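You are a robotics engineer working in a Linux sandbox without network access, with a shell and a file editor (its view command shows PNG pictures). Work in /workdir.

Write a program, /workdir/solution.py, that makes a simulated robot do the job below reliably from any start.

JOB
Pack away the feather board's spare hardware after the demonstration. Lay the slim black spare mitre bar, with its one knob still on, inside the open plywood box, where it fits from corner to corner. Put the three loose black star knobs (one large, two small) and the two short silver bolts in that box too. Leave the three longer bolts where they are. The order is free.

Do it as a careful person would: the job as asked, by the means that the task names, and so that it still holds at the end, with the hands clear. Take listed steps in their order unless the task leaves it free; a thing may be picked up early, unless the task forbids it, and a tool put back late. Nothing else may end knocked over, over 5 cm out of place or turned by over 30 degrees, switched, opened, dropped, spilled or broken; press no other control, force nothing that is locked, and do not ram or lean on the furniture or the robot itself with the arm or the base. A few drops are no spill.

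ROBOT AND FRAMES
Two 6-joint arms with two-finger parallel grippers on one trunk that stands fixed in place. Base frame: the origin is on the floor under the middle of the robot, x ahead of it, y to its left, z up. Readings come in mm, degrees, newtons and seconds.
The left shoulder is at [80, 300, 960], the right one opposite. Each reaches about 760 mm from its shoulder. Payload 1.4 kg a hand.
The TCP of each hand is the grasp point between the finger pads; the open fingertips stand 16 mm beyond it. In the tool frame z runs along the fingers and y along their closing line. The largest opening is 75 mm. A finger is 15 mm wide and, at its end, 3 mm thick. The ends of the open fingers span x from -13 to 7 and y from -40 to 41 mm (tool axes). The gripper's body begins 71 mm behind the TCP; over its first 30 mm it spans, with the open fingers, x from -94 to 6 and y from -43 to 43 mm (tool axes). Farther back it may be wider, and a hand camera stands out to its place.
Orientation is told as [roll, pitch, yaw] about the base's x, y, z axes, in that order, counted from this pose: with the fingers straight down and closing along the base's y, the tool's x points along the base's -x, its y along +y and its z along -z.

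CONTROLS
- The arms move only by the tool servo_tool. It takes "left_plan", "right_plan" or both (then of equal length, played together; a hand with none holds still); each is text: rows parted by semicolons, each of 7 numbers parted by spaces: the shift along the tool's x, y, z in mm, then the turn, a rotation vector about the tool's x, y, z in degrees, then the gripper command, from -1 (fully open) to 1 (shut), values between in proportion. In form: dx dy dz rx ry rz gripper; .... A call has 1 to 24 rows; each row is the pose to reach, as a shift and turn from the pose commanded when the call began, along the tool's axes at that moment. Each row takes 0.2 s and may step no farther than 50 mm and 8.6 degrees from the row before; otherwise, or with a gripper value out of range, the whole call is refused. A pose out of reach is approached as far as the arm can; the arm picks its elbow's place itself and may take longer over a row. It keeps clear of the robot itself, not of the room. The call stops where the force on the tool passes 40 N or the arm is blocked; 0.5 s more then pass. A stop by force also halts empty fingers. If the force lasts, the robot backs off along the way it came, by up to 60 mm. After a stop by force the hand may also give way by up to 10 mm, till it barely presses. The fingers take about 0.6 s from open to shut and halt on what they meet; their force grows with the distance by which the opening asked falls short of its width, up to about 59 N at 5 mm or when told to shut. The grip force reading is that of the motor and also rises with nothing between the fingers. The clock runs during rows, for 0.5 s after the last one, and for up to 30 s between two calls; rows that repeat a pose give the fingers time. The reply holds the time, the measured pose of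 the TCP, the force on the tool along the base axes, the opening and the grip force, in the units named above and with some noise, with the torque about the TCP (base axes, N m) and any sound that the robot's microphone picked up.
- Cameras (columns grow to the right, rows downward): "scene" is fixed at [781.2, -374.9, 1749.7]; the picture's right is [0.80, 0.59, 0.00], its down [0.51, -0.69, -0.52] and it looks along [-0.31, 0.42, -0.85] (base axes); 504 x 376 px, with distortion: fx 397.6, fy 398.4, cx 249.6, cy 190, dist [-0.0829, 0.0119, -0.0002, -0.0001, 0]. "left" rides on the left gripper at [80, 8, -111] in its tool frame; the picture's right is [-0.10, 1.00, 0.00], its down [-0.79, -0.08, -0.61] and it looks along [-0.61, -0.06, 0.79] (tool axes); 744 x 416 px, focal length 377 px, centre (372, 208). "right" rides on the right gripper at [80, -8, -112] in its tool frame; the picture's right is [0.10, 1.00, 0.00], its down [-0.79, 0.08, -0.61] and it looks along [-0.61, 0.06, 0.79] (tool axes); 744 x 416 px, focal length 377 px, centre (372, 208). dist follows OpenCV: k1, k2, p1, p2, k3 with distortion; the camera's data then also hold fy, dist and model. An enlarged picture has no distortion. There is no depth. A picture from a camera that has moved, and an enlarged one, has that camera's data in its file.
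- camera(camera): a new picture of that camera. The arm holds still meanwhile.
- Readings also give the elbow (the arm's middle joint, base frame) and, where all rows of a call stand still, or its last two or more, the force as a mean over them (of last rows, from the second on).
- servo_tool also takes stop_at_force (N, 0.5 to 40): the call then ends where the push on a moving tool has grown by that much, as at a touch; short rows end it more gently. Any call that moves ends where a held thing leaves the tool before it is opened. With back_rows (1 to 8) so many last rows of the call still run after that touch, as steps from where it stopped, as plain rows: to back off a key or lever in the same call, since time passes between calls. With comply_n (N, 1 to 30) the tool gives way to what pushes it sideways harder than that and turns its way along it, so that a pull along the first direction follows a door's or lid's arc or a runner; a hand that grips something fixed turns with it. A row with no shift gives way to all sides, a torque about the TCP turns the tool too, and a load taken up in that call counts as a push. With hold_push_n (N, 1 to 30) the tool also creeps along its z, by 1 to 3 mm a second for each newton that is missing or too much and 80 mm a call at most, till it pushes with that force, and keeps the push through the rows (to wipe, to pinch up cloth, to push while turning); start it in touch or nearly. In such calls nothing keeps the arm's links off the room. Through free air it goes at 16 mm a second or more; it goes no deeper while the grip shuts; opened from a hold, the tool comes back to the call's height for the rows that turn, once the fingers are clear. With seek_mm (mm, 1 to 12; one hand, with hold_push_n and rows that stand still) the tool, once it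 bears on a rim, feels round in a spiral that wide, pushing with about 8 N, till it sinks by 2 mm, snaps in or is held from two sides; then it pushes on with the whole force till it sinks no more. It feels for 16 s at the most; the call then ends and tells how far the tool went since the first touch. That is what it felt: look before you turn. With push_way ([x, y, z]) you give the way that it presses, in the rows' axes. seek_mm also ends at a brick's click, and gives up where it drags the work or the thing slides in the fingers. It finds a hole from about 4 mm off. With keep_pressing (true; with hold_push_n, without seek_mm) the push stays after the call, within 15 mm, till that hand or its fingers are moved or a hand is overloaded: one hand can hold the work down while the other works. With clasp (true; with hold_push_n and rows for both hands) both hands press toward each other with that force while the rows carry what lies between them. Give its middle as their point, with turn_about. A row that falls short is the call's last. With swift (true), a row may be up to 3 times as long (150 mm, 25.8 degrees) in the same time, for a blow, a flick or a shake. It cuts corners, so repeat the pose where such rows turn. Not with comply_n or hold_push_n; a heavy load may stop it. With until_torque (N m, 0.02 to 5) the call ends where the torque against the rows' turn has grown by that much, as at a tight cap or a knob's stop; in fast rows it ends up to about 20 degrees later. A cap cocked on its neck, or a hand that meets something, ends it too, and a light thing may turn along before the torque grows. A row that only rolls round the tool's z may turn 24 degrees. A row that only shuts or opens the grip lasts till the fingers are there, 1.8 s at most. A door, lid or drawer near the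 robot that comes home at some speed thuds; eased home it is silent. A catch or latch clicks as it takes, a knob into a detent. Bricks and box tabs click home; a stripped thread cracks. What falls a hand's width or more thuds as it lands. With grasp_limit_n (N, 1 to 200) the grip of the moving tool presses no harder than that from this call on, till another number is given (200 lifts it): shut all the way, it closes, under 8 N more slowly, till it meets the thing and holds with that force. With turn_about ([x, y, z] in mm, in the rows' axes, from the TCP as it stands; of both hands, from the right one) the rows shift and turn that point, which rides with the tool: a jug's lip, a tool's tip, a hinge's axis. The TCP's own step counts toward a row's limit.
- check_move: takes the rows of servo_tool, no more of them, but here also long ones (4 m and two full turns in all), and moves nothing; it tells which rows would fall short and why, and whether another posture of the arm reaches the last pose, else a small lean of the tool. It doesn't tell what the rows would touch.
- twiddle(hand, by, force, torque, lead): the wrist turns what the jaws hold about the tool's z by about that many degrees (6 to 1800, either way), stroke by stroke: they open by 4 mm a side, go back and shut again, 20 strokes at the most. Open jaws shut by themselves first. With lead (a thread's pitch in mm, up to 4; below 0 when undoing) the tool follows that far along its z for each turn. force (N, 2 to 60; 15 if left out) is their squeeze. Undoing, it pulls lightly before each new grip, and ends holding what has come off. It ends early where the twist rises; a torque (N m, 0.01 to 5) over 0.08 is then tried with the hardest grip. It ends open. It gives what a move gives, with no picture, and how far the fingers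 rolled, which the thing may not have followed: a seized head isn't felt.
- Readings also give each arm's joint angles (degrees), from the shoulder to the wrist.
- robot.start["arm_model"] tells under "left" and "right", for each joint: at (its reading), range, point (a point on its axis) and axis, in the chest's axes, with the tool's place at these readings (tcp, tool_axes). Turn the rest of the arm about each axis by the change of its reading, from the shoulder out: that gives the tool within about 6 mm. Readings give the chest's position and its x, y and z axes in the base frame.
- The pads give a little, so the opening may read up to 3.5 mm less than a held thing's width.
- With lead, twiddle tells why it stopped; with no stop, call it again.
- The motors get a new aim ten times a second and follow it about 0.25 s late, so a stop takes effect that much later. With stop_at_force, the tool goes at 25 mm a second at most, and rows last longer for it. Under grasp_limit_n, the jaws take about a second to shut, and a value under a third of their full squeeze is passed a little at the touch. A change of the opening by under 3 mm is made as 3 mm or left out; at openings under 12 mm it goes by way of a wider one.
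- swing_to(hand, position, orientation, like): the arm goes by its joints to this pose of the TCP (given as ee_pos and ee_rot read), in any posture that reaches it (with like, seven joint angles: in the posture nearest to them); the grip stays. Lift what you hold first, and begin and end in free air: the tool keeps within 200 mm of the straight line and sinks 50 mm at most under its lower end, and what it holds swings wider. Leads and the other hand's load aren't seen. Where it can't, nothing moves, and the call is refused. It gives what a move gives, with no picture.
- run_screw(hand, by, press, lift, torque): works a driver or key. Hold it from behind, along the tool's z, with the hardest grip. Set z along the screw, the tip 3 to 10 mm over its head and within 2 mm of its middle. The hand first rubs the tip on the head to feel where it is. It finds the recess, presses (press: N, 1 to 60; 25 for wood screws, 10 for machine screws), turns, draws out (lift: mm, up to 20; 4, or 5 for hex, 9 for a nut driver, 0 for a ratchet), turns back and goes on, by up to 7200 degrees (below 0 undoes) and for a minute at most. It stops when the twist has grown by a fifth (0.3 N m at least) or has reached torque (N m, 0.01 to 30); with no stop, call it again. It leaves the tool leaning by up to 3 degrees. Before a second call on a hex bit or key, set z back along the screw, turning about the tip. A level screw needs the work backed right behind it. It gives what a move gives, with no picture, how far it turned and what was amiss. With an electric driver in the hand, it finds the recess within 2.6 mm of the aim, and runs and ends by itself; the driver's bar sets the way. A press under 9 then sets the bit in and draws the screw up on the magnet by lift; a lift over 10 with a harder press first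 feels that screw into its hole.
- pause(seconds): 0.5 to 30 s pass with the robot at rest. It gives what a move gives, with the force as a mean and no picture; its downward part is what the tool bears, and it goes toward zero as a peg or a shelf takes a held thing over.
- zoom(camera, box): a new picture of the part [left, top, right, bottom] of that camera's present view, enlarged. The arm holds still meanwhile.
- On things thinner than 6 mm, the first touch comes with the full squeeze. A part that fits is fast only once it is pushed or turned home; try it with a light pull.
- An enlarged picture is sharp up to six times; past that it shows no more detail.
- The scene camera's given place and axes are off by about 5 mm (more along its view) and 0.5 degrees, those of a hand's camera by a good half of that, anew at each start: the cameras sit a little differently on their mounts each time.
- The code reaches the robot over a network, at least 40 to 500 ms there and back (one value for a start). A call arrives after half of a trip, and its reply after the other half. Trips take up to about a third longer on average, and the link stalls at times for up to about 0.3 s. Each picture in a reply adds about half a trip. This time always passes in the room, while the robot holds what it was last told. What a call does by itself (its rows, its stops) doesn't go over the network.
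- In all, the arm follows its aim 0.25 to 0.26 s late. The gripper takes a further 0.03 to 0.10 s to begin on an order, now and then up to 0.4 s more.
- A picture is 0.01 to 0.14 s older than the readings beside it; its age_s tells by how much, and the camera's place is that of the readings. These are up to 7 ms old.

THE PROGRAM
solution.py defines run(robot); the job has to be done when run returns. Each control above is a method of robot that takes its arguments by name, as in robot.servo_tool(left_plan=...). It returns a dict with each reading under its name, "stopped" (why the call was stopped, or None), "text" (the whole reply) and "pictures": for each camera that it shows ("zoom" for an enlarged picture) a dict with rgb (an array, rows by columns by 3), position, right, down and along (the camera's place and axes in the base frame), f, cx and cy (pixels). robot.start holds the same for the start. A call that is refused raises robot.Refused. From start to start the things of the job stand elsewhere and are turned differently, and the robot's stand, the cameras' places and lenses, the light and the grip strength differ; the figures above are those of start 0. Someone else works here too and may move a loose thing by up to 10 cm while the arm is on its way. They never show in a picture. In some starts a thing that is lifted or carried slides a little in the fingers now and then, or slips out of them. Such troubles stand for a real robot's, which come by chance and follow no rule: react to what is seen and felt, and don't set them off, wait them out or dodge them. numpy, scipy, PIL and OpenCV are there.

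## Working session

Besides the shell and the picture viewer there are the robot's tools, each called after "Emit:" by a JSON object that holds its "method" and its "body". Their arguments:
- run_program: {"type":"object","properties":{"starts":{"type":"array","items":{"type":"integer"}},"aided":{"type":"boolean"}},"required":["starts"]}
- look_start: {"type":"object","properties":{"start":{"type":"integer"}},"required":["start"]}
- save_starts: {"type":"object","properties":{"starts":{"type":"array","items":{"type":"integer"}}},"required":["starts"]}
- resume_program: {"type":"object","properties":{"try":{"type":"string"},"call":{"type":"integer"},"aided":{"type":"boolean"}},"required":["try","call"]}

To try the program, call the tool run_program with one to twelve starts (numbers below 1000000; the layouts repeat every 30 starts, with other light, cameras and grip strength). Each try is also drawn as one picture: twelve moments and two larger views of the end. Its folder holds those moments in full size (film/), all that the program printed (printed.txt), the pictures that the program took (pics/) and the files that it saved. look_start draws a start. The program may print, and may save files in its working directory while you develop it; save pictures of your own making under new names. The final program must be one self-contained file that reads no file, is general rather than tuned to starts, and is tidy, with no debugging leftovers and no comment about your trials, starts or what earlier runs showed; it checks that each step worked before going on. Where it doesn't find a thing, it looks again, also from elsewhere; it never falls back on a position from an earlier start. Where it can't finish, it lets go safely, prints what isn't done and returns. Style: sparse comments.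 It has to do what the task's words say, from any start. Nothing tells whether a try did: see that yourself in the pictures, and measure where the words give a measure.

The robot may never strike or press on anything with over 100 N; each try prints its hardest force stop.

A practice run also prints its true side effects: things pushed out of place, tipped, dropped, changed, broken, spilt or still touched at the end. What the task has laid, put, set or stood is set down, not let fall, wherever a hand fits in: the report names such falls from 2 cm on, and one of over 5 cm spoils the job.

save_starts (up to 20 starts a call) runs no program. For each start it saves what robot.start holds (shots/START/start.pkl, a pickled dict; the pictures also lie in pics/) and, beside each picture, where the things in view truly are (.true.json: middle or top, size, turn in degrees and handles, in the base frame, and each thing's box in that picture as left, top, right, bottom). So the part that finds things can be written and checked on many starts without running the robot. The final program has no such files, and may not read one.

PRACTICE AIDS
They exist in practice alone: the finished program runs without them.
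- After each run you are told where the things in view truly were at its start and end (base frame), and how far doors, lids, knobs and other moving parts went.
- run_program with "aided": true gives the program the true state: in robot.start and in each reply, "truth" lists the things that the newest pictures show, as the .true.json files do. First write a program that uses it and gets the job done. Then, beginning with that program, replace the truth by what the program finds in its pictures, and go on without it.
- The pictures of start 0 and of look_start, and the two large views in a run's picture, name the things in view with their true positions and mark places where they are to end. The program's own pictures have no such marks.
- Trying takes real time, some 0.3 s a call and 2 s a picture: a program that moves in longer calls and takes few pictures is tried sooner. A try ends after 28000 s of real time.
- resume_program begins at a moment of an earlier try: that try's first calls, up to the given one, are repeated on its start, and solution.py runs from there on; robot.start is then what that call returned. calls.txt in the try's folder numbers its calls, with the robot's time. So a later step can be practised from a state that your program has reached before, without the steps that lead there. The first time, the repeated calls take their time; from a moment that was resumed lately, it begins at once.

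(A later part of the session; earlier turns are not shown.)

```bash
cd /workdir && cat src/c_arm.py src/d_plan.py
```

```text
# ---------------------------------------------------------------- the arms

class Trouble(Exception):
    """A step did not go as planned."""


class Arm:
    """Postures q are joint readings plus calibrated offsets; poses are true ones."""

    ELBOW_STRAIGHT = 24.0

    def __init__(self, robot, side):
        self.robot, self.side = robot, side
        self.chain = Chain(robot.start['arm_model'][side], robot.start['chest position'])
        self.shoulder = self.chain.points[0]
        self.limits = self.chain.limits + [2.5, -2.5]
        self.offsets, self.sag, self.play = np.zeros((3, 6))
        self.friction = np.array([0.2, 0.65, 0.4, 0.35, 0.25, 0.3])
        self.base, self.trim = np.eye(4), np.eye(4)
        self.width, self.load, self.calibrated = WIDEST, None, False
        self.read(robot.start)
        self.aim, self.asked, self.hover = self.angles, self.angles, None
        self.eye = View(robot.start['pictures'][side], inverse(self.chain.pose(self.angles))).without(hand_blocks(WIDEST), 7)

    def read(self, reply):
        self.angles = np.array(reply[self.side + '_joint angles'], float)[self.chain.joints]
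        self.opening = reply[self.side + '_opening']

    @property
    def q(self):
        return self.angles + self.offsets

    @property
    def pose(self):
        return self.pose_at(self.q)

    @property
    def empty(self):
        return self.opening < 2.5

    def pose_at(self, q):
        return self.trim @ self.chain.pose(q)

    def bearing(self, point):
        """Distance and heading of a point from the shoulder."""
        x, y = np.moveaxis(np.asarray(point)[..., :2] - self.shoulder[:2], -1, 0)
        return np.hypot(x, y), np.degrees(np.arctan2(y, x))

    def postures(self, poses, seed=None):
        """Postures for poses, and how many degrees each has to spare (below 0: out of reach)."""
        if seed is None:
            seed = np.tile([0.0, 50, 65, 50, 90, 0], (len(poses), 1))
            seed[:, 0] = self.bearing(poses[:, :3, 3])[1] * self.chain.axes[0, 2]
        q, solved = self.chain.solve(inverse(self.trim) @ poses, seed)
        angles = q - self.offsets
        spare = np.minimum(angles - self.limits[:, 0], self.limits[:, 1] - angles).min(1)
        # Near the straight elbow a degree gives little reach, so the reach counts instead.
        reach = 200 * (np.cos(np.radians(self.ELBOW_STRAIGHT / 2)) - np.cos(np.radians(angles[:, 2].clip(0) / 2)))
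        return q, np.where(solved, np.minimum(spare, reach), -30.0)

    def cloud(self, q, opening, load=None, step=6):
        """Points on the hand and its load for each posture."""
        links = self.trim @ self.chain.links(q)
        shut, parting = hand_cloud(step)
        tool = links[:, 5] @ self.chain.tool
        parts = [carry(tool, shut + parting * np.reshape(opening, (-1, 1, 1))),
                 carry(links[:, 4] @ self.chain.tool, WRIST_MOTOR)]
        if load is not None:
            parts.append(carry(tool @ load.pose, load.cloud(step + 1)))
        return np.concatenate(parts, 1).astype(np.float32)

    def follow(self, path, width=None, steady=False):
        """Play postures as rows, leading each joint by its sag and friction, which are learnt on the way.

        A steady move may meet something: it goes on from the posture last asked for and learns nothing.
        """
        self.width = self.width if width is None else width
        for first in range(0, len(path), 20):
            self.asked, before, aims = self.asked if steady else self.q, self.angles, []
            for q in path[first:first + 20]:
                self.play = np.clip(self.play + (q - self.asked) / 0.15, -1, 1)
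                aims.append(q - self.offsets + self.sag + self.friction * self.play)
                self.asked = q
            self.send(aims)
            if not steady and self.angles[2] > self.ELBOW_STRAIGHT + 5:
                slack = self.aim - self.angles
                sliding = (np.abs(self.play) > 0.99) & (np.abs(self.angles - before) > 0.15)
                surprise = slack - self.sag - np.where(sliding, self.friction * self.play,
                                                       np.clip(slack - self.sag, -self.friction, self.friction))
                self.sag += 0.45 * surprise.clip(-1.5, 1.5)
                self.friction = np.clip(self.friction + 0.2 * surprise * self.play * sliding, 0.1, 1.2)
                self.play = np.clip((slack - self.sag) / self.friction, -1, 1)

    def send(self, aims):
        first = difference(self.chain.pose(aims[0]), self.chain.pose(self.aim)).reshape(2, 3)
        count = int((np.linalg.norm(first, axis=1) / [45, 8]).max())
        aims = [*np.linspace(self.aim, aims[0], count + 2)[1:-1], *aims]
        rows = difference(inverse(self.chain.pose(self.aim)) @ self.chain.pose(np.array(aims)), np.eye(4))
        grip = 1 - 2 * self.width / WIDEST
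        plan = '; '.join(' '.join(f'{value:.3f}' for value in (*row, grip)) for row in rows)
        try:
            reply = self.robot.servo_tool(**{self.side + '_plan': plan})
        except self.robot.Refused as refusal:
            raise Trouble(f'a move of the {self.side} arm was refused: {refusal}') from None
        self.read(reply)
        self.aim = aims[-1]
        if reply['stopped'] or 'out of reach' in reply['text']:
            self.aim, self.asked, self.play = self.angles + self.sag, self.q, np.zeros(6)
            note('   short', reply['text'][:200].replace('\n', ' '))
        if reply['stopped']:
            raise Trouble(reply['stopped'])

    def set_fingers(self, width):
        self.width = width
        self.send([self.aim] * 3)

    def sweep(self, waypoints, stride, width=None):
        """Go through postures along straight lines in joint space."""
        path, last = [], self.q
        for q in waypoints:
            steps = self.chain.pose(np.linspace(last, q, 13))
            steps = np.linalg.norm(difference(steps[1:], steps[:-1]).reshape(-1, 2, 3), axis=2)
            count = int(np.ceil(12 * (steps / [stride, 5.5]).max() + 1e-3))
            path.extend(np.linspace(last, q, count + 1)[1:])
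            last = q
        self.follow(path, width)

    def glide(self, goal, stride=12.0, width=None, steady=False):
        """Move the tool in a straight line."""
        start = self.pose_at(self.asked) if steady else self.pose
        way = difference(goal, start)
        count = int(np.ceil(max(np.linalg.norm(way[:3]) / stride, np.linalg.norm(way[3:]) / 4, 1)))
        path, spare = self.postures(nudged(start, np.linspace(0, way, count + 1)[1:], start[:3, 3]), self.q)
        if spare.min() < -2.5:
            raise Trouble(f'the {self.side} arm cannot reach')
        self.follow(path, width, steady)

    def settle(self, goal, within=2.2, stride=12.0, width=None):
        self.glide(goal, stride, width)
        for _ in range(2):
            if np.linalg.norm(difference(goal, self.pose)[:3]) > within:
                self.glide(goal)
        if np.linalg.norm(difference(goal, self.pose)[:3]) > 12:
            raise Trouble(f'the {self.side} arm does not get to its place')

    def step_down(self, goal):
        """Tells by how much the hand fell short of the step."""
        lag = self.pose[2, 3] - self.pose_at(self.asked)[2, 3]
        self.glide(goal, 6.0, steady=True)
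        note('   step', difference(self.pose, goal)[:3], self.pose[2, 3] - goal[2, 3] - lag)
        return self.pose[2, 3] - goal[2, 3] - lag

    def touch(self, depth):
        """Feel downward by at most depth; tells whether something bears the hand."""
        behind = 0
        for _ in range(depth // 4):
            missed = self.step_down(shifted(self.pose_at(self.asked), [0, 0, -4]))
            behind = max(behind + missed, 0)
            if behind > 5 and missed > 2.5 or behind > 11:
                return True
        return False

    def lower(self, goal, beyond=0):
        """Go down to the goal in steps and feel beyond it; tells whether something bears the hand."""
        start = self.pose_at(self.asked)
        count = int(np.ceil(np.linalg.norm(goal[:3, 3] - start[:3, 3]) / 16))
        for share in np.linspace(0, 1, count + 1)[1:]:
            if self.step_down(nudged(start, share * difference(goal, start), start[:3, 3])) > 6 and self.touch(8):
                return True
        return self.touch(beyond)

    def rise(self):
        """Return to where the last descent began."""
        if self.hover is not None and self.pose[2, 3] < self.pose_at(self.hover)[2, 3] - 8:
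            self.glide(self.pose_at(self.hover))
        self.hover, self.trim = None, self.base

    def relax(self, share=0.0):
        """Stop pressing, without moving; a share of the lead against friction may stay."""
        self.asked, self.play = self.q, share * self.play
        self.send([self.angles + self.sag + self.friction * self.play])

    def rest(self):
        """Ease off after a touch, but stay on the surface."""
        height = self.pose[2, 3]
        self.relax(0.6)
        for _ in range(2):
            if self.pose[2, 3] > height + 1:
                self.step_down(shifted(self.pose_at(self.asked), [0, 0, -3]))

    def look(self):
        picture = self.robot.camera(camera=self.side)['pictures'][self.side]
        view = View(picture, self.pose @ inverse(self.chain.pose(self.angles)))
        return view.without([carry(self.pose, block) for block in hand_blocks(self.opening)], 7)

    def calibrate(self, sightings):
        """Fit joint offsets and a shift to pairs of joint readings and true tool poses."""
        angles, poses = map(np.array, zip(*sightings))

        def misfit(x):
            error = difference(shifted(self.chain.pose(angles + x[:6]), x[6:]), poses)
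            return np.r_[(error / [2, 2, 2, 0.3, 0.3, 0.3]).ravel(), x[:6] / 2, x[6:] / [5, 5, 2]]

        x = least_squares(misfit, np.zeros(9), loss='soft_l1', f_scale=1.5).x
        self.offsets, self.base, self.trim = x[:6], frame(x[6:]), frame(x[6:])


# ---------------------------------------------------------------- planning

Move = namedtuple('Move', 'pose way rise opening cost')


def optimise(cost, low, high, count=500, rounds=4):
    """Random search, narrowing in on the best samples."""
    low, high = np.array(low, float), np.array(high, float)
    samples = RANDOM.uniform(low, high, (3 * count, len(low)))
    for spread in 0.14 * 0.55 ** np.arange(rounds):
        costs = cost(*samples.T)
        best = samples[np.argsort(costs)[:20]]
        samples = best[np.arange(count) % 20] + spread * (high - low) * RANDOM.normal(size=(count, len(low)))
        samples = np.clip(np.vstack([best, samples]), low, high)
    return best[0], costs.min()


def crowding(clouds, bodies):
    """Cost of coming near bodies; touching the job's own things matters less."""
    costs = 0
    for body in bodies:
        gap = body.gap(clouds)
        weight, scale = (14, 2.5) if body.kind in HOLDS else (45, 3.5)
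        costs = costs + weight * np.exp(-gap.clip(0) / scale) - 25 * gap.clip(None, 0)
    return costs


def way_out(poses, slant):
    """Shift for each mm of height gained, between straight up and back along the fingers."""
    back = poses[..., :3, 2] / poses[..., 2:3, 2]
    return np.asarray(slant)[..., None] * back * [1, 1, 0] + [0, 0, 1]


def effort(arm, poses, ways, rises, openings, bodies, load=None):
    """Cost of reaching the poses from above, along the ways."""
    q, spare = arm.postures(poses)
    spare = np.minimum(spare, arm.postures(shifted(poses, ways * np.reshape(rises, (-1, 1))), q)[1])
    costs = np.where(spare > 0, 25 * np.exp(-np.abs(spare) / 2.5), 5000 - spare)
    able = spare > 0
    if able.any():
        cloud = arm.cloud(q[able], np.broadcast_to(openings, able.shape)[able], load)
        lift = (ways * np.reshape(rises, (-1, 1)))[able, None].astype(np.float32)
        costs[able] += crowding(np.concatenate([cloud + part * lift for part in (0, 0.17, 0.35, 0.55, 0.75, 1)], 1), bodies)
    return costs


def natural_lean(arm, point):
    return float(np.interp(arm.bearing(point)[0], [440, 520, 590, 640], [14, 24, 36, 45]))


def headroom(poses, lowest):
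    """How far to rise from the poses so that a load which reaches this low clears the rim."""
    return np.maximum(HOVER_Z - poses[..., 2, 3], max(RIM_Z + 22 - lowest, 45))


def resting_lean(load):
    """The lean of the fingers at which their load lies as it would on a level floor."""
    if load.kind != 'bar':
        return np.degrees(np.arctan2(-load.pose[0, 2], -load.pose[2, 2]))
    leans = np.arange(-45, 75, 0.5)
    corners = (load.cloud() - grip_point('bar')) @ load.pose[:3, :3].T
    return leans[(attitude(0, leans)[:, 2] @ corners.T).min(1).argmax()]


def grasp_pose(spot, floor, rotation, opening, width):
    """The pose that has the spot between the pads, with the fingertips below it but above the floor."""
    sway = np.abs(rotation[..., 2, 1])
    tips = np.maximum(floor + 0.7 + (opening / 2 + 2) * sway, spot[..., 2] - 13 - width / 2 * sway)
    z = tips - 16 * rotation[..., 2, 2] + 6 * np.abs(rotation[..., 2, 0])
    root, slope = rotation @ np.array([-7.0, 0, 0]), rotation @ np.array([0.44, 0, 1])
    pad = root + slope * ((spot[..., 2] - z - root[..., 2]) / slope[..., 2])[..., None]
    return frame(np.concatenate([spot[..., :2] - pad[..., :2], z[..., None]], -1), rotation)


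def plan_grasp(arm, thing, room):
    kind, (narrowest, widest) = thing.kind, thing.widths
    toward, lowest = arm.bearing(thing.place)[1], thing.points()[:, 2].min()
    bodies = room.bodies() + [room.panel] * int(thing.askew or thing.place[2] < PANEL_Z)
    # The heading that is square to the thing, how far it may be off, and the lean that suits the box.
    square, period = yaw_of(thing.pose) + {'bar': 180, 'large knob': 90}.get(kind, 0), HOLDS[kind].period
    twist, strict = {'bar': (0, 0.35), 'short bolt': (15, 0.06)}.get(kind, (180, 0.04))
    wanted, pitch = natural_lean(arm, room.box.place), 0
    if kind == 'bar':
        wanted = max(wanted, natural_lean(arm, thing.place))
        pitch = resting_lean(thing.moved(frame(rotation=attitude(square, 0).T)))
    elif kind == 'short bolt':
        wanted = max(wanted - 20, 12)
    elif abs(thing.pose[2, 2]) < 0.9:
        square, period, twist = np.degrees(np.arctan2(thing.pose[1, 2], thing.pose[0, 2])), 180, 20

    def build(heading, lean, sway, slant, slack, along, higher):
        off = wrap(toward + heading - square, period)
        heading = toward + heading - off + np.clip(off, -twist, twist)
        opening = np.minimum(widest + slack, WIDEST)
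        spots = carry(thing.pose, grip_point(kind) + np.outer(along - np.clip(along, -10, 10), [1, 0, 0]))
        floor = room.level(spots) if thing.askew else thing.place[2]
        poses = grasp_pose(spots + np.outer(higher, [0, 0, 1]), floor, attitude(heading, lean, sway), opening, widest - 6)
        return poses, way_out(poses, slant), headroom(poses, lowest), opening, heading - square

    def cost(heading, lean, sway, slant, slack, along, higher):
        poses, ways, rises, opening, turned = build(heading, lean, sway, slant, slack, along, higher)
        facing = np.cos(np.radians(turned))
        return (effort(arm, poses, ways, rises, opening, bodies)
                + strict * (6 * np.abs(lean + pitch * facing - wanted) + sway ** 2) + 25 * (kind == 'bar') * (facing < 0)
                + 0.006 * wrap(turned, period) ** 2 + 4 * (1 - slant) + 6 * np.exp(-slack / 7) + 0.02 * np.abs(heading)
                + 0.04 * (np.abs(along) - 10).clip(0) ** 2 + 0.5 * higher ** 2)

    along, higher = 40 * (kind == 'bar'), 8 * thing.askew
    best, least = optimise(cost, [-130, -10, -32, 0, 0, -along, 0], [130, 48, 32, 1, 22, along, higher], 250, 4 + 2 * thing.askew)
    return Move(*(part[0] for part in build(*best[:, None])[:4]), least)


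def as_load(thing, grasp):
    """A thing in the tool frame, once the fingers have shut on it, centring and squaring it."""
    if thing.kind == 'bar':
        spot = carry(thing.pose, np.array([[(inverse(thing.pose) @ grasp)[0, 3], 0, 5]]))
        thing = Body('bar', thing.pose, BAR_SOLIDS)
    else:
        spot = carry(thing.pose, grip_point(thing.kind)[None])
        if thing.askew:
            heights = thing.points()[:, 2]
            thing = Body(thing.kind, frame([*spot[0, :2], heights.min()]), [(0, 0, 0, 0, 28, 0, np.ptp(heights))])
    load, spot = thing.moved(inverse(grasp)), carry(inverse(grasp), spot)[0]
    faces = load.pose[:3, :3] @ (load.pose[1, :3] * [family(thing.kind) == 'knob', 1, thing.askew])
    load.pose = nudged(load.pose, np.r_[0, -spot[1], 0, np.degrees(np.cross(unit(faces), [0, 1, 0]))], spot)
    return load


def plan_placing(arm, box, bodies, more):
    """A pose that sets the arm's load down in the box, sparing room if more knobs are to come."""
    load = arm.load
    opening, lean_now = min(arm.opening + 10, WIDEST), resting_lean(load)
    lowest = np.vstack([load.points(), fingertips(opening)])
    toward = arm.bearing(box.place)[1]
    room = np.c_[tuple(grid(np.arange(-60, 61, 5), np.arange(-45, 46, 5)))]
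    spots = carry(box.pose, at_height(room, FLOOR_Z + 10 - RIM_Z))[:, None]
    room = room[np.min([body.gap(spots) for body in bodies], 0) > 13]
    hog = {'bar': 0, 'short bolt': 38}.get(load.kind, 60)
    # Limits of x, y, heading, tilt, slant and height, and what tilt costs.
    reach, tilt, slant, above, strict = {'bar': ((20, 20), 8, 0, 0, 0.5),
                                         'short bolt': ((85, 68), 35, 1, 12, 0.008)}.get(load.kind, ((78, 60), 18, 1, 0, 0.06))

    def build(x, y, heading, lean, sway, slant, above):
        rotation = attitude(toward + heading, lean_now + lean, sway)
        position = np.stack([x, y, 0 * x], -1) @ box.pose[:3, :3].T + box.place - rotation @ load.place
        position[..., 2] = FLOOR_Z + above - (rotation[..., 2, :] @ lowest.T).min(-1)
        poses = frame(position, rotation)
        return poses, way_out(poses, slant), headroom(poses, FLOOR_Z)

    def cost(x, y, heading, lean, sway, slant, above):
        poses, ways, rises = build(x, y, heading, lean, sway, slant, above)
        outside = (np.abs(carry(inverse(box.pose) @ poses, lowest)[..., :2]) - BOX_INNER).max((1, 2)).clip(0)
        taken = ((hog - np.hypot(x[:, None] - room[:, 0], y[:, None] - room[:, 1])) / 20).clip(0, 1).sum(1)
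        return (effort(arm, poses, ways, rises, opening, bodies, load) + 100 * outside
                + strict * lean ** 2 + min(strict, 0.08) * sway ** 2 + 0.01 * np.abs(heading) + 2 * slant
                + 1.2 * above + 0.12 * taken * more)

    high = np.array([*reach, 75, tilt, tilt, slant, above])
    best, least = optimise(cost, high * [-1, -1, -1, -1, -1, 0, 0], high, 400, 6)
    return Move(*build(*best), opening, least)


def plan_route(arm, goal, bodies, opening, near_edge):
    """Postures that lead to the goal posture clear of the bodies, low and over the table."""
    start, ends = arm.q, arm.pose_at(np.array([arm.q, goal]))
    shares = np.linspace(0, 1, 9)[1:, None, None]

    def legs(postures):
        q = np.concatenate([a + shares * (b - a) for a, b in zip(postures, postures[1:])]).swapaxes(0, 1)
        cloud = arm.cloud(q.reshape(-1, 6), opening, arm.load, 12)
        gaps = np.min([body.gap(cloud, 40.0) for body in bodies], 0).reshape(len(q), -1)
        places = arm.pose_at(q.reshape(-1, 6))[:, :3, 3].reshape(len(q), -1, 3)
        outside = (near_edge + 35 - places[..., 0].min(1)).clip(0) * (arm.load is not None)
        length = np.linalg.norm(np.diff(places, axis=1), axis=2).sum(1)
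        return gaps, 0.01 * length + 0.03 * (places[..., 2].max(1) - HOVER_Z).clip(0) + 0.2 * outside

    def detours(*samples):
        postures, spares = [np.tile(start, (len(samples[0]), 1))], []
        for share, back, up in (samples[:3], samples[3:]):
            poses = arm.pose_at(start + share[:, None] * (goal - start))
            inward = unit((arm.shoulder - poses[:, :3, 3]) * [1, 1, 0])
            q, spare = arm.postures(shifted(poses, inward * back[:, None] + np.outer(up, [0, 0, 1])),
                                    start + share[:, None] * (goal - start))
            postures.append(q)
            spares.append(spare)
        return postures + [np.tile(goal, (len(samples[0]), 1))], np.min(spares, 0)

    def cost(*samples):
        postures, spare = detours(*samples)
        gaps, costs = legs(postures)
        return costs + 30 * np.exp(-gaps.clip(-15) / 7).sum(1) + np.where(spare > 0, 0, 5000 - spare)

    direct = legs([start[None], goal[None]])[0][0]
    if direct[:-1].min() >= min(22, direct[-1]):
        return [goal]
    best = optimise(cost, [0, 0, 0, 0.5, 0, 0], [0.5, 230, 110, 1, 230, 110], 50)[0]
    postures, spare = detours(*best[:, None])
    if spare[0] < 0 or legs(postures)[0].min() < min(3, direct[0] - 1, direct[-1] - 1):
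        raise Trouble(f'no free way for the {arm.side} arm')
    return [q[0] for q in postures[1:]]


def plan_view(arm, points, bodies, height, heading=0.0):
    """A pose at this height from which the hand's camera sees the points, from about the heading."""
    middle = points.mean(0)
    toward = arm.bearing(middle)[1]

    def build(turned, lean, back, aside):
        position = np.einsum('...ab,...b->...a', turn('z', toward + turned), np.stack([-back, aside, 0 * back], -1))
        return frame(position + [*middle[:2], height], attitude(toward + turned, lean))

    def cost(turned, lean, back, aside):
        poses = build(turned, lean, back, aside)
        q, spare = arm.postures(poses)
        cloud = arm.cloud(q, WIDEST, arm.load, 12)
        gap = np.min([body.gap(cloud, 60.0) for body in bodies], 0)
        return (150 * np.exp(-gap.clip(-20) / 12) - 100 * arm.eye.sees(carry(inverse(poses), points)).mean(1)
                + 0.3 * np.abs(turned - heading) + 0.08 * np.abs(back) + 0.05 * np.abs(aside)
                + np.where(spare > 0, 20 * np.exp(-np.abs(spare) / 4), 5000 - spare))

    best, least = optimise(cost, [-70, -10, -40, -50], [70, 50, 300, 50], 150)
    if least > 20:
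        raise Trouble(f'the {arm.side} camera finds no place to look from')
    return build(*best)
```

```bash
cd /workdir && sed -n 1,330p src/e_job.py
```

```text
# ---------------------------------------------------------------- the room

WANTED = {'bar': 1, 'knob': 3, 'bolt': 2}
FINDERS = {'bar': (find_bars, 8), 'knob': (find_knobs, 28), 'bolt': (find_bolts, 4)}
IN_REACH = (330, 800, -480, 520)


def above(bodies, height):
    """The parts of bodies above a height: those that can hide something lying there."""
    blocks = [block for body in bodies for block in body.blocks() if block[:, 2].max() > height]
    return [np.maximum(block, [-np.inf, -np.inf, height]) for block in blocks]


def spots(area, step, z):
    return at_height(np.c_[tuple(grid(np.arange(*area[:2], step), np.arange(*area[2:], step)))], z)


class Room:
    """What is known of the table. Packed things have their poses in the box's frame."""

    def __init__(self, box, board, panel):
        self.box, self.board, self.panel = box, board, panel
        self.loose, self.packed, self.other_bolts, self.snags, self.mirages = [], [], [], [], []
        x, y = board.place[:2]
        left = panel.place[1] + PANEL_HALF[1]
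        self.near_edge = x - 140
        self.area = np.array([x - 150, x + 160, y - 190, left + 30])
        self.fixtures = Body('rip fence and far boards', np.eye(4),
                             [(x - 220, x + 600, left + 45, left + 345, 0, TABLE_Z, 965),
                              (x + 170, x + 600, y + 40, y + 330, 0, TABLE_Z, 990)])

    def contents(self):
        return [thing.moved(self.box.pose) for thing in self.packed + self.snags]

    def missing(self, what):
        return WANTED[what] - sum(family(thing.kind) == what for thing in self.packed)

    def known(self, what):
        return [thing for thing in self.loose if family(thing.kind) == what]

    def count(self):
        return len(self.loose) + len(self.packed)

    def in_box(self, thing):
        points = thing.moved(inverse(self.box.pose)).points()
        return (np.abs(points[:, :2]) < np.add(BOX_INNER, 8)).all() and points[:, 2].max() < 10

    def stow(self, thing):
        self.packed.append(thing.moved(inverse(self.box.pose)))

    def bodies(self, but=None):
        """Everything that stands up from the table and the panel."""
        return [body for body in [self.fixtures, self.board, self.box] + self.other_bolts + self.loose + self.contents()
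                if body is not but]

    def level(self, points):
        """Height of what lies under the points."""
        in_box, on_panel = ((np.abs(carry(inverse(body.pose), np.atleast_2d(points))[:, :2]) < half).all(1)
                            for body, half in ((self.box, BOX_OUTER), (self.panel, np.add(PANEL_HALF, 4))))
        return np.where(in_box, FLOOR_Z, np.where(on_panel, PANEL_Z, TABLE_Z))

    def find(self, what, views, area, but=None, levels=(PANEL_Z, TABLE_Z)):
        """Rated things of a family on the table or the panel, best first, apart from the known ones."""
        finder, height = FINDERS[what]
        places = spots(np.clip(area, self.area[[0, 0, 2, 2]], self.area[[1, 1, 3, 3]]), 10, 0)
        found = []
        for z in levels:
            here = places[self.level(places) == z]
            if len(here):
                hiding = above(self.bodies(but) + [self.panel] + [body for _, body in found], z + height)
                hiding.append(np.vstack(above([self.box], z + height)))
                bounds = np.c_[here.min(0) - 10, here.max(0) + 10][:2].ravel()
                found += [(value, body) for value, body in finder([view.without(hiding, 3) for view in views], z, bounds)
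                          if self.level(body.place)[0] == z and (what == 'knob' or body.place[0] > self.near_edge + 4)]
        return sorted(found, key=lambda pair: -pair[0])

    def notice(self, what, views):
        """Add things of a family that the views show, leaving out what proved a mirage from afar."""
        for value, body in self.find(what, views, self.area):
            note('   notice', value, body.kind, body.place)
            if value < {'long bolt': 0.85, 'short bolt': 0.5}.get(body.kind, 0):
                continue
            if len(views) > 1 and any(apart(body.pose, pose) < 8 for pose in self.mirages):
                continue
            if body.kind in HOLDS and len(self.known(what)) < self.missing(what):
                self.loose.append(body)
            elif what == 'bolt':
                self.other_bolts.append(body)


def elsewhere(seen, known):
    """Whether two poses of the box differ by more than the cameras do."""
    return apart(seen, known) > 13 or abs(yaw_of(inverse(known) @ seen)) > 4


def find_rim(view):
    fits = [fit_box(view, pose, (20, 20, 20, 0.4, 0.4, 3), pose[:3, 3]) for pose in search_box([view], IN_REACH)]
    fit = max(fits, key=lambda fit: fit.share, default=None)
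    return fit.pose if fit and fit.share > 0.4 else None


def best_rim(view, box, spread, pivot, rough=False):
    """Fit the rim near its last pose; if it is not there, wherever it has got to."""
    fits = [fit_box(view, align_box(view, box, spread, pivot) if rough else box, spread, pivot)]
    if fits[0].share < 0.8:
        for pose in [box] + search_box([view], around(box[:3, 3], 240)):
            if apart(pose, box) < 150:
                pose = pose @ flat(0, 0, 0, 180 * round(yaw_of(inverse(pose) @ box) / 180))
                pose = align_box(view, pose, np.maximum(spread, (7, 7, 4, 1, 1, 2)), pivot)
                fits.append(fit_box(view, pose, spread, pivot))
    return max(fits, key=lambda fit: fit.share * fit.count)


# ---------------------------------------------------------------- the job

Origin = namedtuple('Origin', 'thing move')


class Job:
    TRIES = 9

    def __init__(self, robot):
        self.robot, self.room = robot, None
        self.arms = [Arm(robot, side) for side in ('left', 'right')]
        self.busy = self.origin = self.last_seen = None
        self.scene_error = np.eye(4)
        self.setbacks, self.lost, self.failed = 0, False, []

    # ---- getting about

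    def parking(self, arm):
        side = np.sign(arm.shoulder[1])
        return frame((250, 430 * side, 1030), attitude(30 * side, 10))

    def travel(self, arm, pose, width=None):
        if self.busy not in (None, arm):
            self.park()
        self.busy = arm
        q, spare = arm.postures(pose[None])
        if spare[0] < -1.5:
            raise Trouble(f'the {arm.side} arm cannot reach')
        bodies = self.room.bodies() + [self.room.panel]
        opening = arm.opening if width is None else max(width, arm.opening)
        arm.sweep(plan_route(arm, q[0], bodies, opening, self.room.near_edge), 28 if arm.load is None else 18, width)
        return q[0]

    def come_over(self, arm, move, width=None):
        """Go to above the move's pose; a little short of it where that would stretch the arm."""
        over = shifted(move.pose, move.rise * move.way)
        inward = unit((arm.shoulder - over[:3, 3]) * [1, 1, 0])
        options = np.array([shifted(over, short * inward) for short in (0, 7, 14)])
        arm.hover = self.travel(arm, options[np.minimum(arm.postures(options)[1], 5).argmax()], width)

    def park(self):
        if self.busy:
            self.busy.rise()
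            self.travel(self.busy, self.parking(self.busy))
            self.busy = None

    def look_at(self, arm, points, height, heading=0.0):
        self.travel(arm, plan_view(arm, points, self.room.bodies(), height, heading), WIDEST)
        return arm.look()

    def failures(self, thing):
        """The arms that have failed to pick something up where the thing lies."""
        return [arm for arm, pose in self.failed if apart(pose, thing.pose) < 30]

    def arm_for(self, point, thing=None):
        """The arm on the point's side of the box, calibrated; for an awkward thing the handier one."""
        arm, far = self.arms if point[1] > self.room.box.place[1] else self.arms[::-1]
        if thing and (thing.askew or self.failures(thing)):
            arm = min(arm, far, key=lambda arm: plan_grasp(arm, thing, self.room).cost + 40 * (arm is far)
                      + 25 * self.failures(thing).count(arm))
        if not arm.calibrated:
            self.calibrate(arm)
        return arm

    # ---- looking

    def scene(self):
        return View(self.robot.camera(camera='scene')['pictures']['scene'], self.scene_error)

    def enlarge(self, wide, area):
        """The wide view, and enlarged pieces of it that cover the area with the same brightness."""
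        pixels, size, views = wide.project(spots(area, 12, PANEL_Z)), wide.size // 3, [wide]
        pixels = pixels[((pixels >= 0) & (pixels < wide.size)).all(1)]
        low, high = pixels.min(0) - 6, pixels.max(0) + 6
        counts = np.ceil((high - low - 16) / (size - 16)).astype(int).clip(1)
        for corner in zip(*grid(*map(np.linspace, low, high - size, counts))):
            left, top = corner = np.clip(corner, 0, wide.size - size).astype(int)
            if ((pixels > corner + 8) & (pixels < corner + size - 8)).all(1).sum() > 6:
                reply = self.robot.zoom(camera='scene', box=[int(v) for v in (*corner, *(corner + size))])
                piece = View(reply['pictures']['zoom'], self.scene_error)
                piece.rgb *= np.median(wide.rgb[top:top + size[1], left:left + size[0]]) / np.median(piece.rgb)
                views.append(piece)
        return views

    def overviews(self):
        """Views of the whole table, each with whether it is the scene camera's; the hands' come last."""
        for _ in range(2):
            yield self.scene(), True
        for arm in self.arms:
            for pose in frame((330, arm.shoulder[1] / 2, 1200), attitude(0, 0)), self.parking(arm):
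                view = arm.look()
                arm.sweep(arm.postures(pose[None])[0], 32)
            yield view, False

    def first_survey(self):
        box = board = panel = scene = None
        for view, fixed in self.overviews():
            if box is None and (rim := find_rim(view)) is not None:
                # The rim's known height tells the camera's error along its view.
                ray = rim[:3, 3] - view.pose[:3, 3]
                error = frame(ray * (RIM_Z - rim[2, 3]) / ray[2])
                box, view.pose = Body('box', levelled(error @ rim, RIM_Z)), error @ view.pose
                self.scene_error = error if fixed else self.scene_error
            if fixed:
                scene = self.enlarge(view, (370, 740, -440, 480))
            board = board or find_board(scene if fixed else [view], (400, 900, -450, 0))
            if box and board:
                clear = view.without([np.vstack(above([box], PANEL_Z))] + board.blocks())
                if panel := find_panel(clear, (300, 1000, -100, 600), yaw_of(board.pose)):
                    break
        else:
            raise Trouble(f'the {"panel" if box and board else "tall feather board" if box else "box"} is not to be seen')
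        self.room = room = Room(box, board, panel)
        for what in FINDERS:
            room.notice(what, scene[:1] if what == 'bar' else scene)
        # A long bolt half hidden by a knob looks short, so the bolts are told apart only later.
        for bolt in room.known('bolt'):
            room.loose.remove(bolt)
            room.other_bolts.append(bolt)
        note('box', check(self, box), 'board', board.place, yaw_of(board.pose), 'panel', panel.place)

    def survey(self, what):
        self.park()
        wide = self.scene()
        if what == 'bolt':
            self.room.other_bolts = []
        self.room.notice(what, [wide] if what == 'bar' else self.enlarge(wide, self.room.area))

    def calibrate(self, arm):
        """Learn the arm's reading errors from views of the box's rim."""
        sightings = []
        for height, heading in ((1100, 0), (1030, 25), (1060, -25), (1010, 0), (1130, 10)):
            rim = carry(self.room.box.pose, sides(BOX_OUTER, 8)[0])
            view = self.look_at(arm, rim, height, heading).without(above(self.room.loose, RIM_Z), 6)
            spread = (4, 4, 4, 1, 1, 1) if sightings else (9, 9, 9, 3, 3, 3)
            fit = best_rim(view, self.room.box.pose, spread, arm.pose[:3, 3], True)
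            if self.check_box():
                sightings = []
            elif fit.share > 0.75 and fit.count > 100:
                sightings.append((arm.angles, self.room.box.pose @ inverse(fit.pose) @ arm.pose))
                note('cal', arm.side, arm.pose[:3, 3], fit.share, fit.count, difference(sightings[-1][1], arm.pose))
                arm.calibrate(sightings)
                if len(sightings) == 3:
                    break
        if not sightings:
            raise Trouble(f'the {arm.side} camera does not find the box')
        arm.calibrated = True

    def move_box(self, seen):
        box = self.room.box
        moved = elsewhere(seen, box.pose)
        if moved:
            note('BOX MOVED', box.place, seen[:3, 3])
            box.pose = levelled(seen, RIM_Z)
        return moved

    def check_box(self):
        """Follow the box with the scene camera; tells whether it has moved."""
        box = self.room.box.pose
        fit = best_rim(self.scene(), box, (5, 5, 0.3, 0.1, 0.1, 2), box[:3, 3])
        return fit.share > 0.5 and self.move_box(fit.pose)

    def sight_load(self, arm, view):
        """Measure how the bar sits in the fingers."""
        if arm.load.kind == 'bar':
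            pose = arm.pose @ arm.load.pose
            fit = fit_bar(view, pose, (6, 3, 1.5, 0.5, 4, 0.3))
            note('held', fit.share, fit.count, difference(inverse(pose) @ fit.pose, np.eye(4)), arm.opening)
            if self.origin.thing.askew or fit.share < 0.45 or fit.count < 25:
                value, rough = refit(view, 'bar', pose, (9, 3, 3, 20 if self.origin.thing.askew else 3, 5, 3))
                note('held refit', value, difference(inverse(pose) @ rough, np.eye(4)), check_pose(self, rough))
                pose = rough if value > 0.3 else pose
                fit = fit_bar(view, pose, (3, 2, 2, 2, 2, 1))
                note('held again', fit.share, fit.count, check_pose(self, fit.pose))
            arm.load.pose = inverse(arm.pose) @ (fit.pose if fit.share > 0.45 and fit.count > 25 else pose)

    def sight_box(self, arm):
        """Set the arm's pose right by the rim as its camera sees it; tells whether the box has moved."""
        view = arm.look()
        self.sight_load(arm, view)
        view = view.without(arm.load.moved(arm.pose).blocks(), 8)
        fit = best_rim(view, self.room.box.pose, (4, 4, 4, 1, 1, 1), arm.pose[:3, 3])
        note('rim', fit.share, fit.count, difference(self.room.box.pose @ inverse(fit.pose) @ arm.pose, arm.pose))
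        if fit.share < (0.9 if elsewhere(fit.pose, self.room.box.pose) else 0.75) or fit.count < 50:
            return self.check_box()
        moved = self.move_box(fit.pose)
        arm.trim = self.room.box.pose @ inverse(fit.pose) @ arm.trim
        return moved

    def spot(self, view, thing, reach):
        """The thing of this family that the view shows nearest to where it was."""
        room = self.room
        if thing.kind == 'bar':
            clear = view.without(above(room.bodies(thing), thing.place[2] + 8))
            fit = fit_bar(clear, thing.pose, (6, 6, 2, 0.3, 0.3, 1.5))
            note('bar fit', fit.share, fit.count)
            if fit.share > 0.42 and fit.count > 50 and darkness(clear, Body('bar', fit.pose, BAR_SOLIDS)) > 0.26:
                return Body('bar', levelled(fit.pose, thing.place[2]))
            reach += 110
        found = room.find(family(thing.kind), [view], around(thing.place, reach), thing,
                          (PANEL_Z, TABLE_Z) if reach > 40 else (thing.place[2],))
        note('found', [(round(value, 2), body.kind, body.place.round()) for value, body in found])
        found = [(value - apart(body.pose, thing.pose) / 200, body) for value, body in found if body.kind in HOLDS]
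        return max(found, key=lambda pair: pair[0], default=(0, None))[1]

    def reconcile(self, arm, thing, seen, yaw):
        """A small difference is the arm's error and a large one a move; tells whether it was small."""
        still = apart(seen.pose, thing.pose) < 16 and seen.place[2] == thing.place[2]
        if still:
            arm.trim = shifted(arm.trim, thing.place - seen.place)
        thing.pose = flat(*(thing if still else seen).place, yaw)
        return still

    def inspect(self, arm, thing):
        """Look at a thing from near by, and around it if it is gone. Two looks must agree on a bolt."""
        first = thing.pose
        for heading in (0, 30, -30, 10):
```

```bash
cd /workdir && sed -n 330,600p src/e_job.py; cat dev/rec.py dev/main.py dev/drop.py dev/dropcfg.py dev/short.py; cat tmp/s.sh tmp/r.sh tmp/ed.py
```

```text
        for heading in (0, 30, -30, 10):
            for height, reach in ((110, 35), (180, 130)):
                points = np.vstack([thing.points(20), thing.place + prism(circle(0.7 * reach), 0, 30)])
                view = self.look_at(arm, points, thing.place[2] + height + 50 * (thing.kind == 'bar'), heading)
                if seen := self.spot(view, thing, reach):
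                    thing.kind, thing.solids = seen.kind, seen.solids
                    if self.reconcile(arm, thing, seen, yaw_of(seen.pose)) or thing.kind != 'short bolt':
                        return
                    break
        self.room.loose.remove(thing)
        self.room.mirages.append(first)
        raise Trouble(f'the {thing.kind} is not where it was seen')

    def examine(self, what):
        """Look for a dark thing that may lie any way: with the scene camera, then from three sides with a hand's."""
        if what == 'bolt':
            return
        room, kinds = self.room, [kind for kind in HOLDS if family(kind) == what]
        self.park()
        others = room.contents() + (room.loose if what == 'knob' or self.setbacks < 3 else [])
        hiding = [block for body in [room.board, room.fixtures] + others for block in body.blocks()]
        wide, *pieces = [view.without(hiding) for view in self.enlarge(self.scene(), room.area)]
        lumps = find_lumps([wide] + pieces, room.area)
        for _ in range(4):
            if not len(lumps):
                return
            rough = fit_fallen([wide], kinds[0], lumps, room.level)[1]
            seeds = carry(rough.pose, np.array([[88, 0, 30], [0, 0, 5], [-60, 0, 5]] if what == 'bar' else [[0, 0, 18]]))
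            middle, arm = seeds.mean(0), self.arm_for(seeds[0])
            points = middle + prism(circle(100 if what == 'bar' else 45), -20, 20)
            views = [min(pieces, key=lambda piece: np.abs(piece.project(middle) / piece.size - 0.5).max())]
            views += [self.look_at(arm, points, 1075 if what == 'bar' else 1030, heading).without(hiding)
                      for heading in (-35, 35, 0)]
            value, thing = max((fit_fallen(views, kind, seeds, room.level) for kind in kinds), key=lambda pair: pair[0])
            note('examined', value, thing.kind, check_pose(self, thing.pose, thing.kind), 'in box', room.in_box(thing))
            if value > 0.28 and min(body.gap(thing.points()[None])[0] for body in (room.board, room.fixtures)) > -10:
                floor = room.level(thing.place)[0]
                if room.in_box(thing):
                    room.stow(thing)
                elif tilt_of(thing.pose) < 8 and abs(thing.place[2] - floor) < 8 and self.setbacks < 3:
                    room.loose.append(Body(thing.kind, levelled(thing.pose, floor)))
                else:
                    room.loose.append(thing)
                return
            distances = np.linalg.norm(lumps - seeds[0], axis=1)
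            lumps = lumps[distances > max(distances.min(), 30)]

    def scan(self, what):
        """Look over the table with the hands' cameras."""
        room = self.room
        x0, _, y0, y1 = room.area
        patches = [(x0 + 85, y) for y in (y0 + 90, y0 + 230, y1 - 130, y1 - 300)]
        if self.last_seen is not None:
            patches.insert(0, np.clip(self.last_seen[:2], (x0 + 60, y0 + 60), (x0 + 200, y1 - 60)))
        for middle in patches:
            for heading in (0, 30, -30):
                if not room.known(what):
                    points = spots(around(middle, 91), 45, PANEL_Z)
                    room.notice(what, [self.look_at(self.arm_for(middle), points, 1085, heading)])

    def search(self, what):
        """Look for one more thing of this family, which after a mishap may lie any way, also in the box."""
        room = self.room
        before, mishap = room.count(), self.lost or self.setbacks
        for way in (self.examine, self.survey, self.scan) if mishap else (self.survey, self.examine, self.scan):
            way(what)
            if room.count() > before:
                self.lost = False
                return
        if not room.known(what):
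            self.setbacks += 2
            raise Trouble(f'no {what} is to be seen')

    # ---- handling

    def aim(self, arm, thing, pose):
        """The grasp pose, set right by another look at the thing."""
        view, before = arm.look(), thing.pose
        if thing.askew:
            value, seen = refit(view, thing.kind, thing.pose, (5, 5, 5, 3, 3, 3))
            spot, found = carry(np.array([before, seen]), grip_point(thing.kind)[None])[:, 0]
            note('aim askew', value, found - spot)
            if value > 0.2:
                ray = unit(spot - view.pose[:3, 3])
                arm.trim = shifted(arm.trim, np.cross(ray, np.cross(ray, found - spot)))
                return pose
        elif family(thing.kind) == 'knob':
            error = brass_offset(view, thing)
            note('aim', error)
            if np.linalg.norm(error) < 10:
                arm.trim = shifted(arm.trim, -error)
                return pose
        elif seen := self.spot(view, thing, 25):
            turned = wrap(yaw_of(seen.pose) - yaw_of(before), 180)
            note('aim', seen.place - thing.place, turned, check(self, seen))
            bar_turn = turned * (thing.kind == 'bar')
            if self.reconcile(arm, thing, seen, yaw_of(before) + bar_turn) and max(abs(turned) / 25, abs(bar_turn) / 8) < 1:
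                return thing.pose @ inverse(before) @ pose
        elif thing.kind == 'short bolt':
            return pose
        raise Trouble(f'the {thing.kind} has moved')

    def pick(self, arm, thing):
        room, (narrowest, widest) = self.room, thing.widths
        move = pose, way, _, opening, cost = plan_grasp(arm, thing, room)
        note('grasp', thing.kind, check(self, thing), 'cost', round(cost), angles_of(pose), opening, arm.postures(pose[None])[1])
        if cost > 400:
            raise Trouble(f'the {arm.side} hand cannot get at the {thing.kind}')
        self.come_over(arm, move, opening)
        arm.settle(shifted(pose, 32 * way), 3)
        pose = self.aim(arm, thing, pose)
        arm.settle(shifted(pose, 30 * way))
        tips = carry(pose, fingertips(opening))
        if (tips[:, 2] - (room.level(tips) if thing.askew else thing.place[2])).min() > 2.5:
            if arm.lower(pose):
                raise Trouble(f'the fingers meet something at the {thing.kind}')
            arm.settle(pose, 2.5)
            sink = 0
        else:
            if not arm.lower(pose, 24) or arm.pose[2, 3] > pose[2, 3] + 12:
                raise Trouble(f'the fingers do not get down beside the {thing.kind}')
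            arm.rest()
            note('touched', difference(arm.pose, pose))
            arm.trim = shifted(arm.trim, [0, 0, pose[2, 3] - 0.7 - arm.pose[2, 3]])
            sink = (opening - HOLDS[thing.kind].widths[0]) / 2 * abs(pose[2, 1])
        arm.glide(shifted(arm.pose_at(arm.asked), [0, 0, -sink]), width=0, steady=True)
        arm.set_fingers(0)
        note('gripped', arm.opening, difference(arm.pose, pose))
        if not narrowest <= arm.opening <= widest:
            arm.set_fingers(opening)
            raise Trouble(f'the fingers missed the {thing.kind}')
        arm.load, self.origin = as_load(thing, arm.pose), Origin(thing, move._replace(pose=arm.pose))
        room.loose.remove(thing)
        arm.glide(shifted(arm.pose, 12 * way), 4)
        arm.rise()
        self.sight_load(arm, arm.look())

    def release(self, arm, opening):
        arm.relax()
        if arm.empty:
            raise Trouble(f'the {arm.load.kind} has left the fingers')
        thing = arm.load.moved(arm.pose)
        arm.set_fingers(opening)
        arm.load = None
        return thing

    def place(self, arm):
        room, kind = self.room, arm.load.kind
        more = kind != 'bar' and room.missing('knob') > 1
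        move = pose, way, _, opening, cost = plan_placing(arm, room.box, room.bodies() + [room.panel], more)
        resting = pose @ arm.load.pose
        note('placing', kind, 'cost', round(cost), angles_of(pose), (inverse(room.box.pose) @ resting)[:3, 3], arm.postures(pose[None])[1])
        if cost > 600:
            raise Trouble(f'the {arm.side} hand finds no room for the {kind}')
        self.come_over(arm, move)
        for height in (RIM_Z + 9, RIM_Z + 7):
            if self.sight_box(arm):
                raise Trouble('the box has moved')
            pose = resting @ inverse(arm.load.pose)
            arm.settle(shifted(pose, way * (height - FLOOR_Z)))
        arm.lower(pose, 4 if kind == 'short bolt' else 20)
        note('down', difference(arm.pose, pose))
        if arm.pose[2, 3] > pose[2, 3] + 16:
            if kind != 'bar':
                room.snags.append(Body('snag', inverse(room.box.pose) @ levelled(resting, FLOOR_Z), [(0, 0, 0, 0, 5, 0, 20)]))
            raise Trouble(f'the {kind} does not go down into the box')
        thing = self.release(arm, opening)
        thing = Body(kind, levelled(thing.pose, FLOOR_Z) if kind != 'bar' or tilt_of(thing.pose) < 20 else thing.pose)
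        room.stow(thing)
        arm.rise()
        note('placed', check(self, thing))
        if kind != 'short bolt':
            self.confirm(arm, thing)

    def confirm(self, arm, thing):
        """Check that a dark thing lies where it was set down; if it is not seen there, look for it."""
        room, what = self.room, family(thing.kind)
        entry = room.packed.pop()
        view = arm.look().without(above(room.bodies(), FLOOR_Z + 12))
        value, pose = refit(view, thing.kind, thing.pose, (5, 5, 3, 25, 5, 3) if thing.askew else (5, 5, 2, 2, 2, 2 if what == 'bar' else 20))
        note('confirm', value, check_pose(self, pose, thing.kind), room.in_box(Body(thing.kind, pose)))
        before = room.count()
        try:
            if value < 0.2 or not room.in_box(Body(thing.kind, pose)):
                self.examine(what)
        finally:
            if room.count() == before:
                room.packed.append(entry)

    def put_back(self, arm):
        thing, move = self.origin
        self.come_over(arm, move)
        arm.lower(move.pose, 20)
        self.release(arm, move.opening)
        self.room.loose.append(thing)
        arm.rise()

    def pack(self, what):
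        """Take a thing of this family into the box, unless it turns out to lie there."""
        room = self.room
        if not (self.busy and self.busy.load):
            if self.lost or not room.known(what):
                self.search(what)
            side = self.busy.shoulder[1] if self.busy else 1
            thing = max(room.known(what), default=None,
                        key=lambda thing: (len(self.failures(thing)) < 2, thing.kind == 'large knob', thing.place[1] * side))
            if thing is None:
                return
            arm, self.last_seen = self.arm_for(thing.place, thing), thing.place
            if not thing.askew:
                self.inspect(arm, thing)
            self.check_box()
            try:
                self.pick(arm, thing)
            except Trouble:
                self.failed.append((arm, thing.pose))
                if thing in room.loose and what != 'bolt' and (thing.askew or len(self.failures(thing)) > 1):
                    room.loose.remove(thing)
                    self.lost = True
                raise
        self.place(self.busy)

    def recover(self, keep):
        """Find out whether the load is still held and get the hand up; put the load back unless it is to be kept."""
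        arm = self.busy
        for _ in range(3):
            try:
                if arm and arm.load:
                    arm.set_fingers(0)
                    if arm.empty:
                        self.last_seen, self.lost, arm.load = arm.pose[:3, 3], True, None
                if arm:
                    arm.rise()
                    if arm.load and not keep:
                        self.put_back(arm)
                return self.check_box()
            except Trouble as trouble:
                note('TROUBLE in recovery', trouble)
                print('Setback:', trouble)

    def work(self):
        for arm in self.arms:
            arm.glide(shifted(arm.pose, [0, 0, 95]), 25)
            arm.sweep(arm.postures(self.parking(arm)[None])[0], 32)
        self.first_survey()
        for what in WANTED:
            self.setbacks, self.lost, self.failed, self.last_seen = 0, False, [], None
            while (missing := self.room.missing(what)) and self.setbacks < self.TRIES:
                try:
                    self.pack(what)
                    self.setbacks = 0 if self.room.missing(what) < missing else self.setbacks + 1
                except (Trouble, ValueError) as trouble:
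                    note('TROUBLE', trouble if isinstance(trouble, Trouble) else traceback.format_exc())
                    print('Setback:', trouble)
                    self.setbacks += 1
                    self.recover(self.setbacks not in (4, self.TRIES))
        self.park()


def run(robot):
    job = Job(robot)
    try:
        job.work()
    except Trouble as trouble:
        note('TROUBLE at the top', trouble)
        print('Stopped:', trouble)
    missing = {what: job.room.missing(what) if job.room else count for what, count in WANTED.items()}
    left = ', '.join(f'{count} {what}' + 's' * (count > 1) for what, count in missing.items() if count)
    note('END', left)
    print(f'Not done, not seen to be in the box: {left}.' if left else 'The bar, three knobs and two short bolts are in the box.')


import pickle, time, traceback
class Rec:
    def __init__(s, robot):
        s._r = robot; s.start = robot.start; s.Refused = robot.Refused; s.log = [('start', {}, robot.start)]; s.truth = robot.start.get('truth')
    def __getattr__(s, name):
        def call(**kw):
            r = getattr(s._r, name)(**kw); s.log.append((name, kw, r))
            if r.get('truth'): s.truth = r['truth']
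            return r
        return call
    def save(s): pickle.dump(s.log, open('log.pkl', 'wb'))
def note(*a):
    with open('notes.txt', 'a') as f, np.printoptions(precision=1, suppress=True, linewidth=200): print(*a, file=f)


NAMES = {'bar': 'spare mitre bar', 'large knob': 'large star knob', 'small knob': 'small four-lobed knob', 'short bolt': 'short hex bolt', 'long bolt': 'hex bolt', 'box': 'plywood box'}
def angles_of(p):
    x, y, z = p[:3, :3].T
    return np.degrees([np.arctan2(-y[0], y[1]), np.arctan2(-x[2], -z[2]), np.arcsin(y[2])]).round()
def check(job, body):
    T = [t for e in job.robot.log[::-1] for t in (e[2].get('truth') or []) if t['name'] == NAMES[body.kind] and 'centre' in t and np.hypot(*(body.place[:2] - t['centre'][:2])) < 40]
    if not T: return f'{body.place.round()} yaw {yaw_of(body.pose):.0f}'
    t = T[0]
    return f"{body.place.round()} yaw {yaw_of(body.pose):.0f} err {(body.place[:2] - t['centre'][:2]).round(1)} true yaw {t['yaw']:.0f} tilt {t.get('tilt')} z {t.get('foot_top_z')}"
def check_pose(job, pose, kind='bar'):
    T = [t for e in job.robot.log[::-1][:1] for t in (e[2].get('truth') or []) if 'centre' in t]
    mid = carry(pose, np.array([[0, 0, 28. if kind == 'bar' else 14.5], [88, 0, 28]]))
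    near = lambda names, p: min([t for t in T if t['name'] in names], key=lambda t: np.linalg.norm(p - t['centre']), default=None)
    t = near([NAMES[kind]] if kind == 'bar' else [NAMES['large knob'], NAMES['small knob']], mid[0]); k = near(['threaded star knob'], mid[1])
    s = f'{mid[0].round()} tilt {tilt_of(pose):.0f}'
    if t: s += f"/{t['tilt']} err {(mid[0] - t['centre']).round()}"
    if k and kind == 'bar': s += f" knob {(mid[1] - k['centre']).round()}"
    return s
_run = run
def run(robot):
    global note
    robot = Rec(robot); plain = note
    note = lambda *a: plain(f'[{len(robot.log) - 1}]', *[round(float(x), 2) if isinstance(x, (float, np.floating)) else x for x in a])
    looks, jobs = [], []; plain_look = Arm.look; plain_init = Job.__init__
    def init(job, robot): jobs.append(job); plain_init(job, robot)
    def look(arm):
        v = plain_look(arm); r = jobs[0].room; pack = lambda b: b and (b.kind, b.pose.copy())
        if r: looks.append(dict(n=len(robot.log) - 1, side=arm.side, view={**v.__dict__, 'rgb': v.rgb.astype(np.uint8)}, pose=arm.pose, opening=arm.opening, load=pack(arm.load), box=pack(r.box), board=pack(r.board), panel=pack(r.panel),
                          loose=[pack(b) for b in r.loose], packed=[pack(b) for b in r.packed], other_bolts=[pack(b) for b in r.other_bolts], truth=robot.log[-1][2].get('truth')))
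        return v
    Arm.look = look; Job.__init__ = init
    try: _run(robot)
    except Exception: note(traceback.format_exc())
    robot.save(); pickle.dump(looks, open('looks.pkl', 'wb'))


# emulated slips for trying the recovery: things are dropped once, on the way to the box
_place, _dropped = Job.place, set()
def place(job, arm):
    kind = arm.load.kind; key = (family(kind), job.room.missing(family(kind)))
    rng = np.random.default_rng(int(abs(job.robot.start['left_ee_pos'][0]) * 1000) + 7 * list(WANTED).index(key[0]) + key[1])
    if key not in _dropped and key[0] in DROP and rng.random() < CHANCE:
        _dropped.add(key)
        share = rng.uniform(*SHARE)
        pose, way, rise, opening, cost = plan_placing(arm, job.room.box, job.room.bodies() + [job.room.panel], True)
        if share > 0.1:
            q = arm.postures(shifted(pose, way * rise)[None])[0][0]
            arm.hover = job.travel(arm, arm.pose_at(arm.q + share * (q - arm.q)))
        note('DROP', kind, share, (arm.pose @ arm.load.pose)[:3, 3])
        arm.set_fingers(min(arm.opening + 14, 75)); arm.set_fingers(0)
        truth = job.robot.camera(camera='scene').get('truth') or []
        note('FELL', [(t['centre'], t.get('tilt'), t.get('foot_top_z')) for t in truth if t['name'] == NAMES[kind] and 'centre' in t])
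        raise Trouble('emulated slip')
    _place(job, arm)
Job.place = place
DROP, CHANCE, SHARE = ('bar',), 1.0, (0.3, 0.9)


# end the try once the first families are packed
WANTED = {what: count * (what in DROP) for what, count in WANTED.items()}
_notice = Room.notice
def notice(room, what, views):
    keep = WANTED[what]; WANTED[what] = dict(bar=1, knob=3, bolt=2)[what]; _notice(room, what, views); WANTED[what] = keep
Room.notice = notice
#!/bin/bash
# s.sh RUN : troubles only
for f in /workdir/runs/$1*/notes.txt; do echo -n "$(basename $(dirname $f)): "; grep -E 'TROUBLE|FELL|BOX|END|Error|^   short' $f | sed -E 's/TROUBLE/!!/; s/the //g; s/\.//g' | tr -s ' ' | cut -c1-110 | awk '{k=$0; sub(/^\[[0-9]+\]/,"",k); if(k!=p) printf "%s; ", $0; else printf "+ "; p=k}'; echo; done
#!/bin/bash
# r.sh RUN : from a drop to the next confirm
for f in /workdir/runs/$1*/notes.txt; do echo "== $(basename $(dirname $f))"; awk '/\] DROP/{p=1} p{print} /\] (confirm|END)/{p=0}' $f | grep -vE '\]    (step|notice)|\] (cal|rim|DROP) |emulated' | sed -E 's/true yaw//; s/\. / /g; s/\.\]/]/g' | tr -s ' ' | cut -c1-${2:-125}; done
def sub(path, old, new):
    path='/workdir/src/'+path; s=open(path).read(); assert s.count(old)==1, (path, s.count(old), old[:70]); open(path,'w').write(s.replace(old,new))
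def cut(path, a, b, new):
    path='/workdir/src/'+path; s=open(path).read(); i=s.index(a); j=s.index(b,i) if b else len(s); open(path,'w').write(s[:i]+new+s[j:])
```

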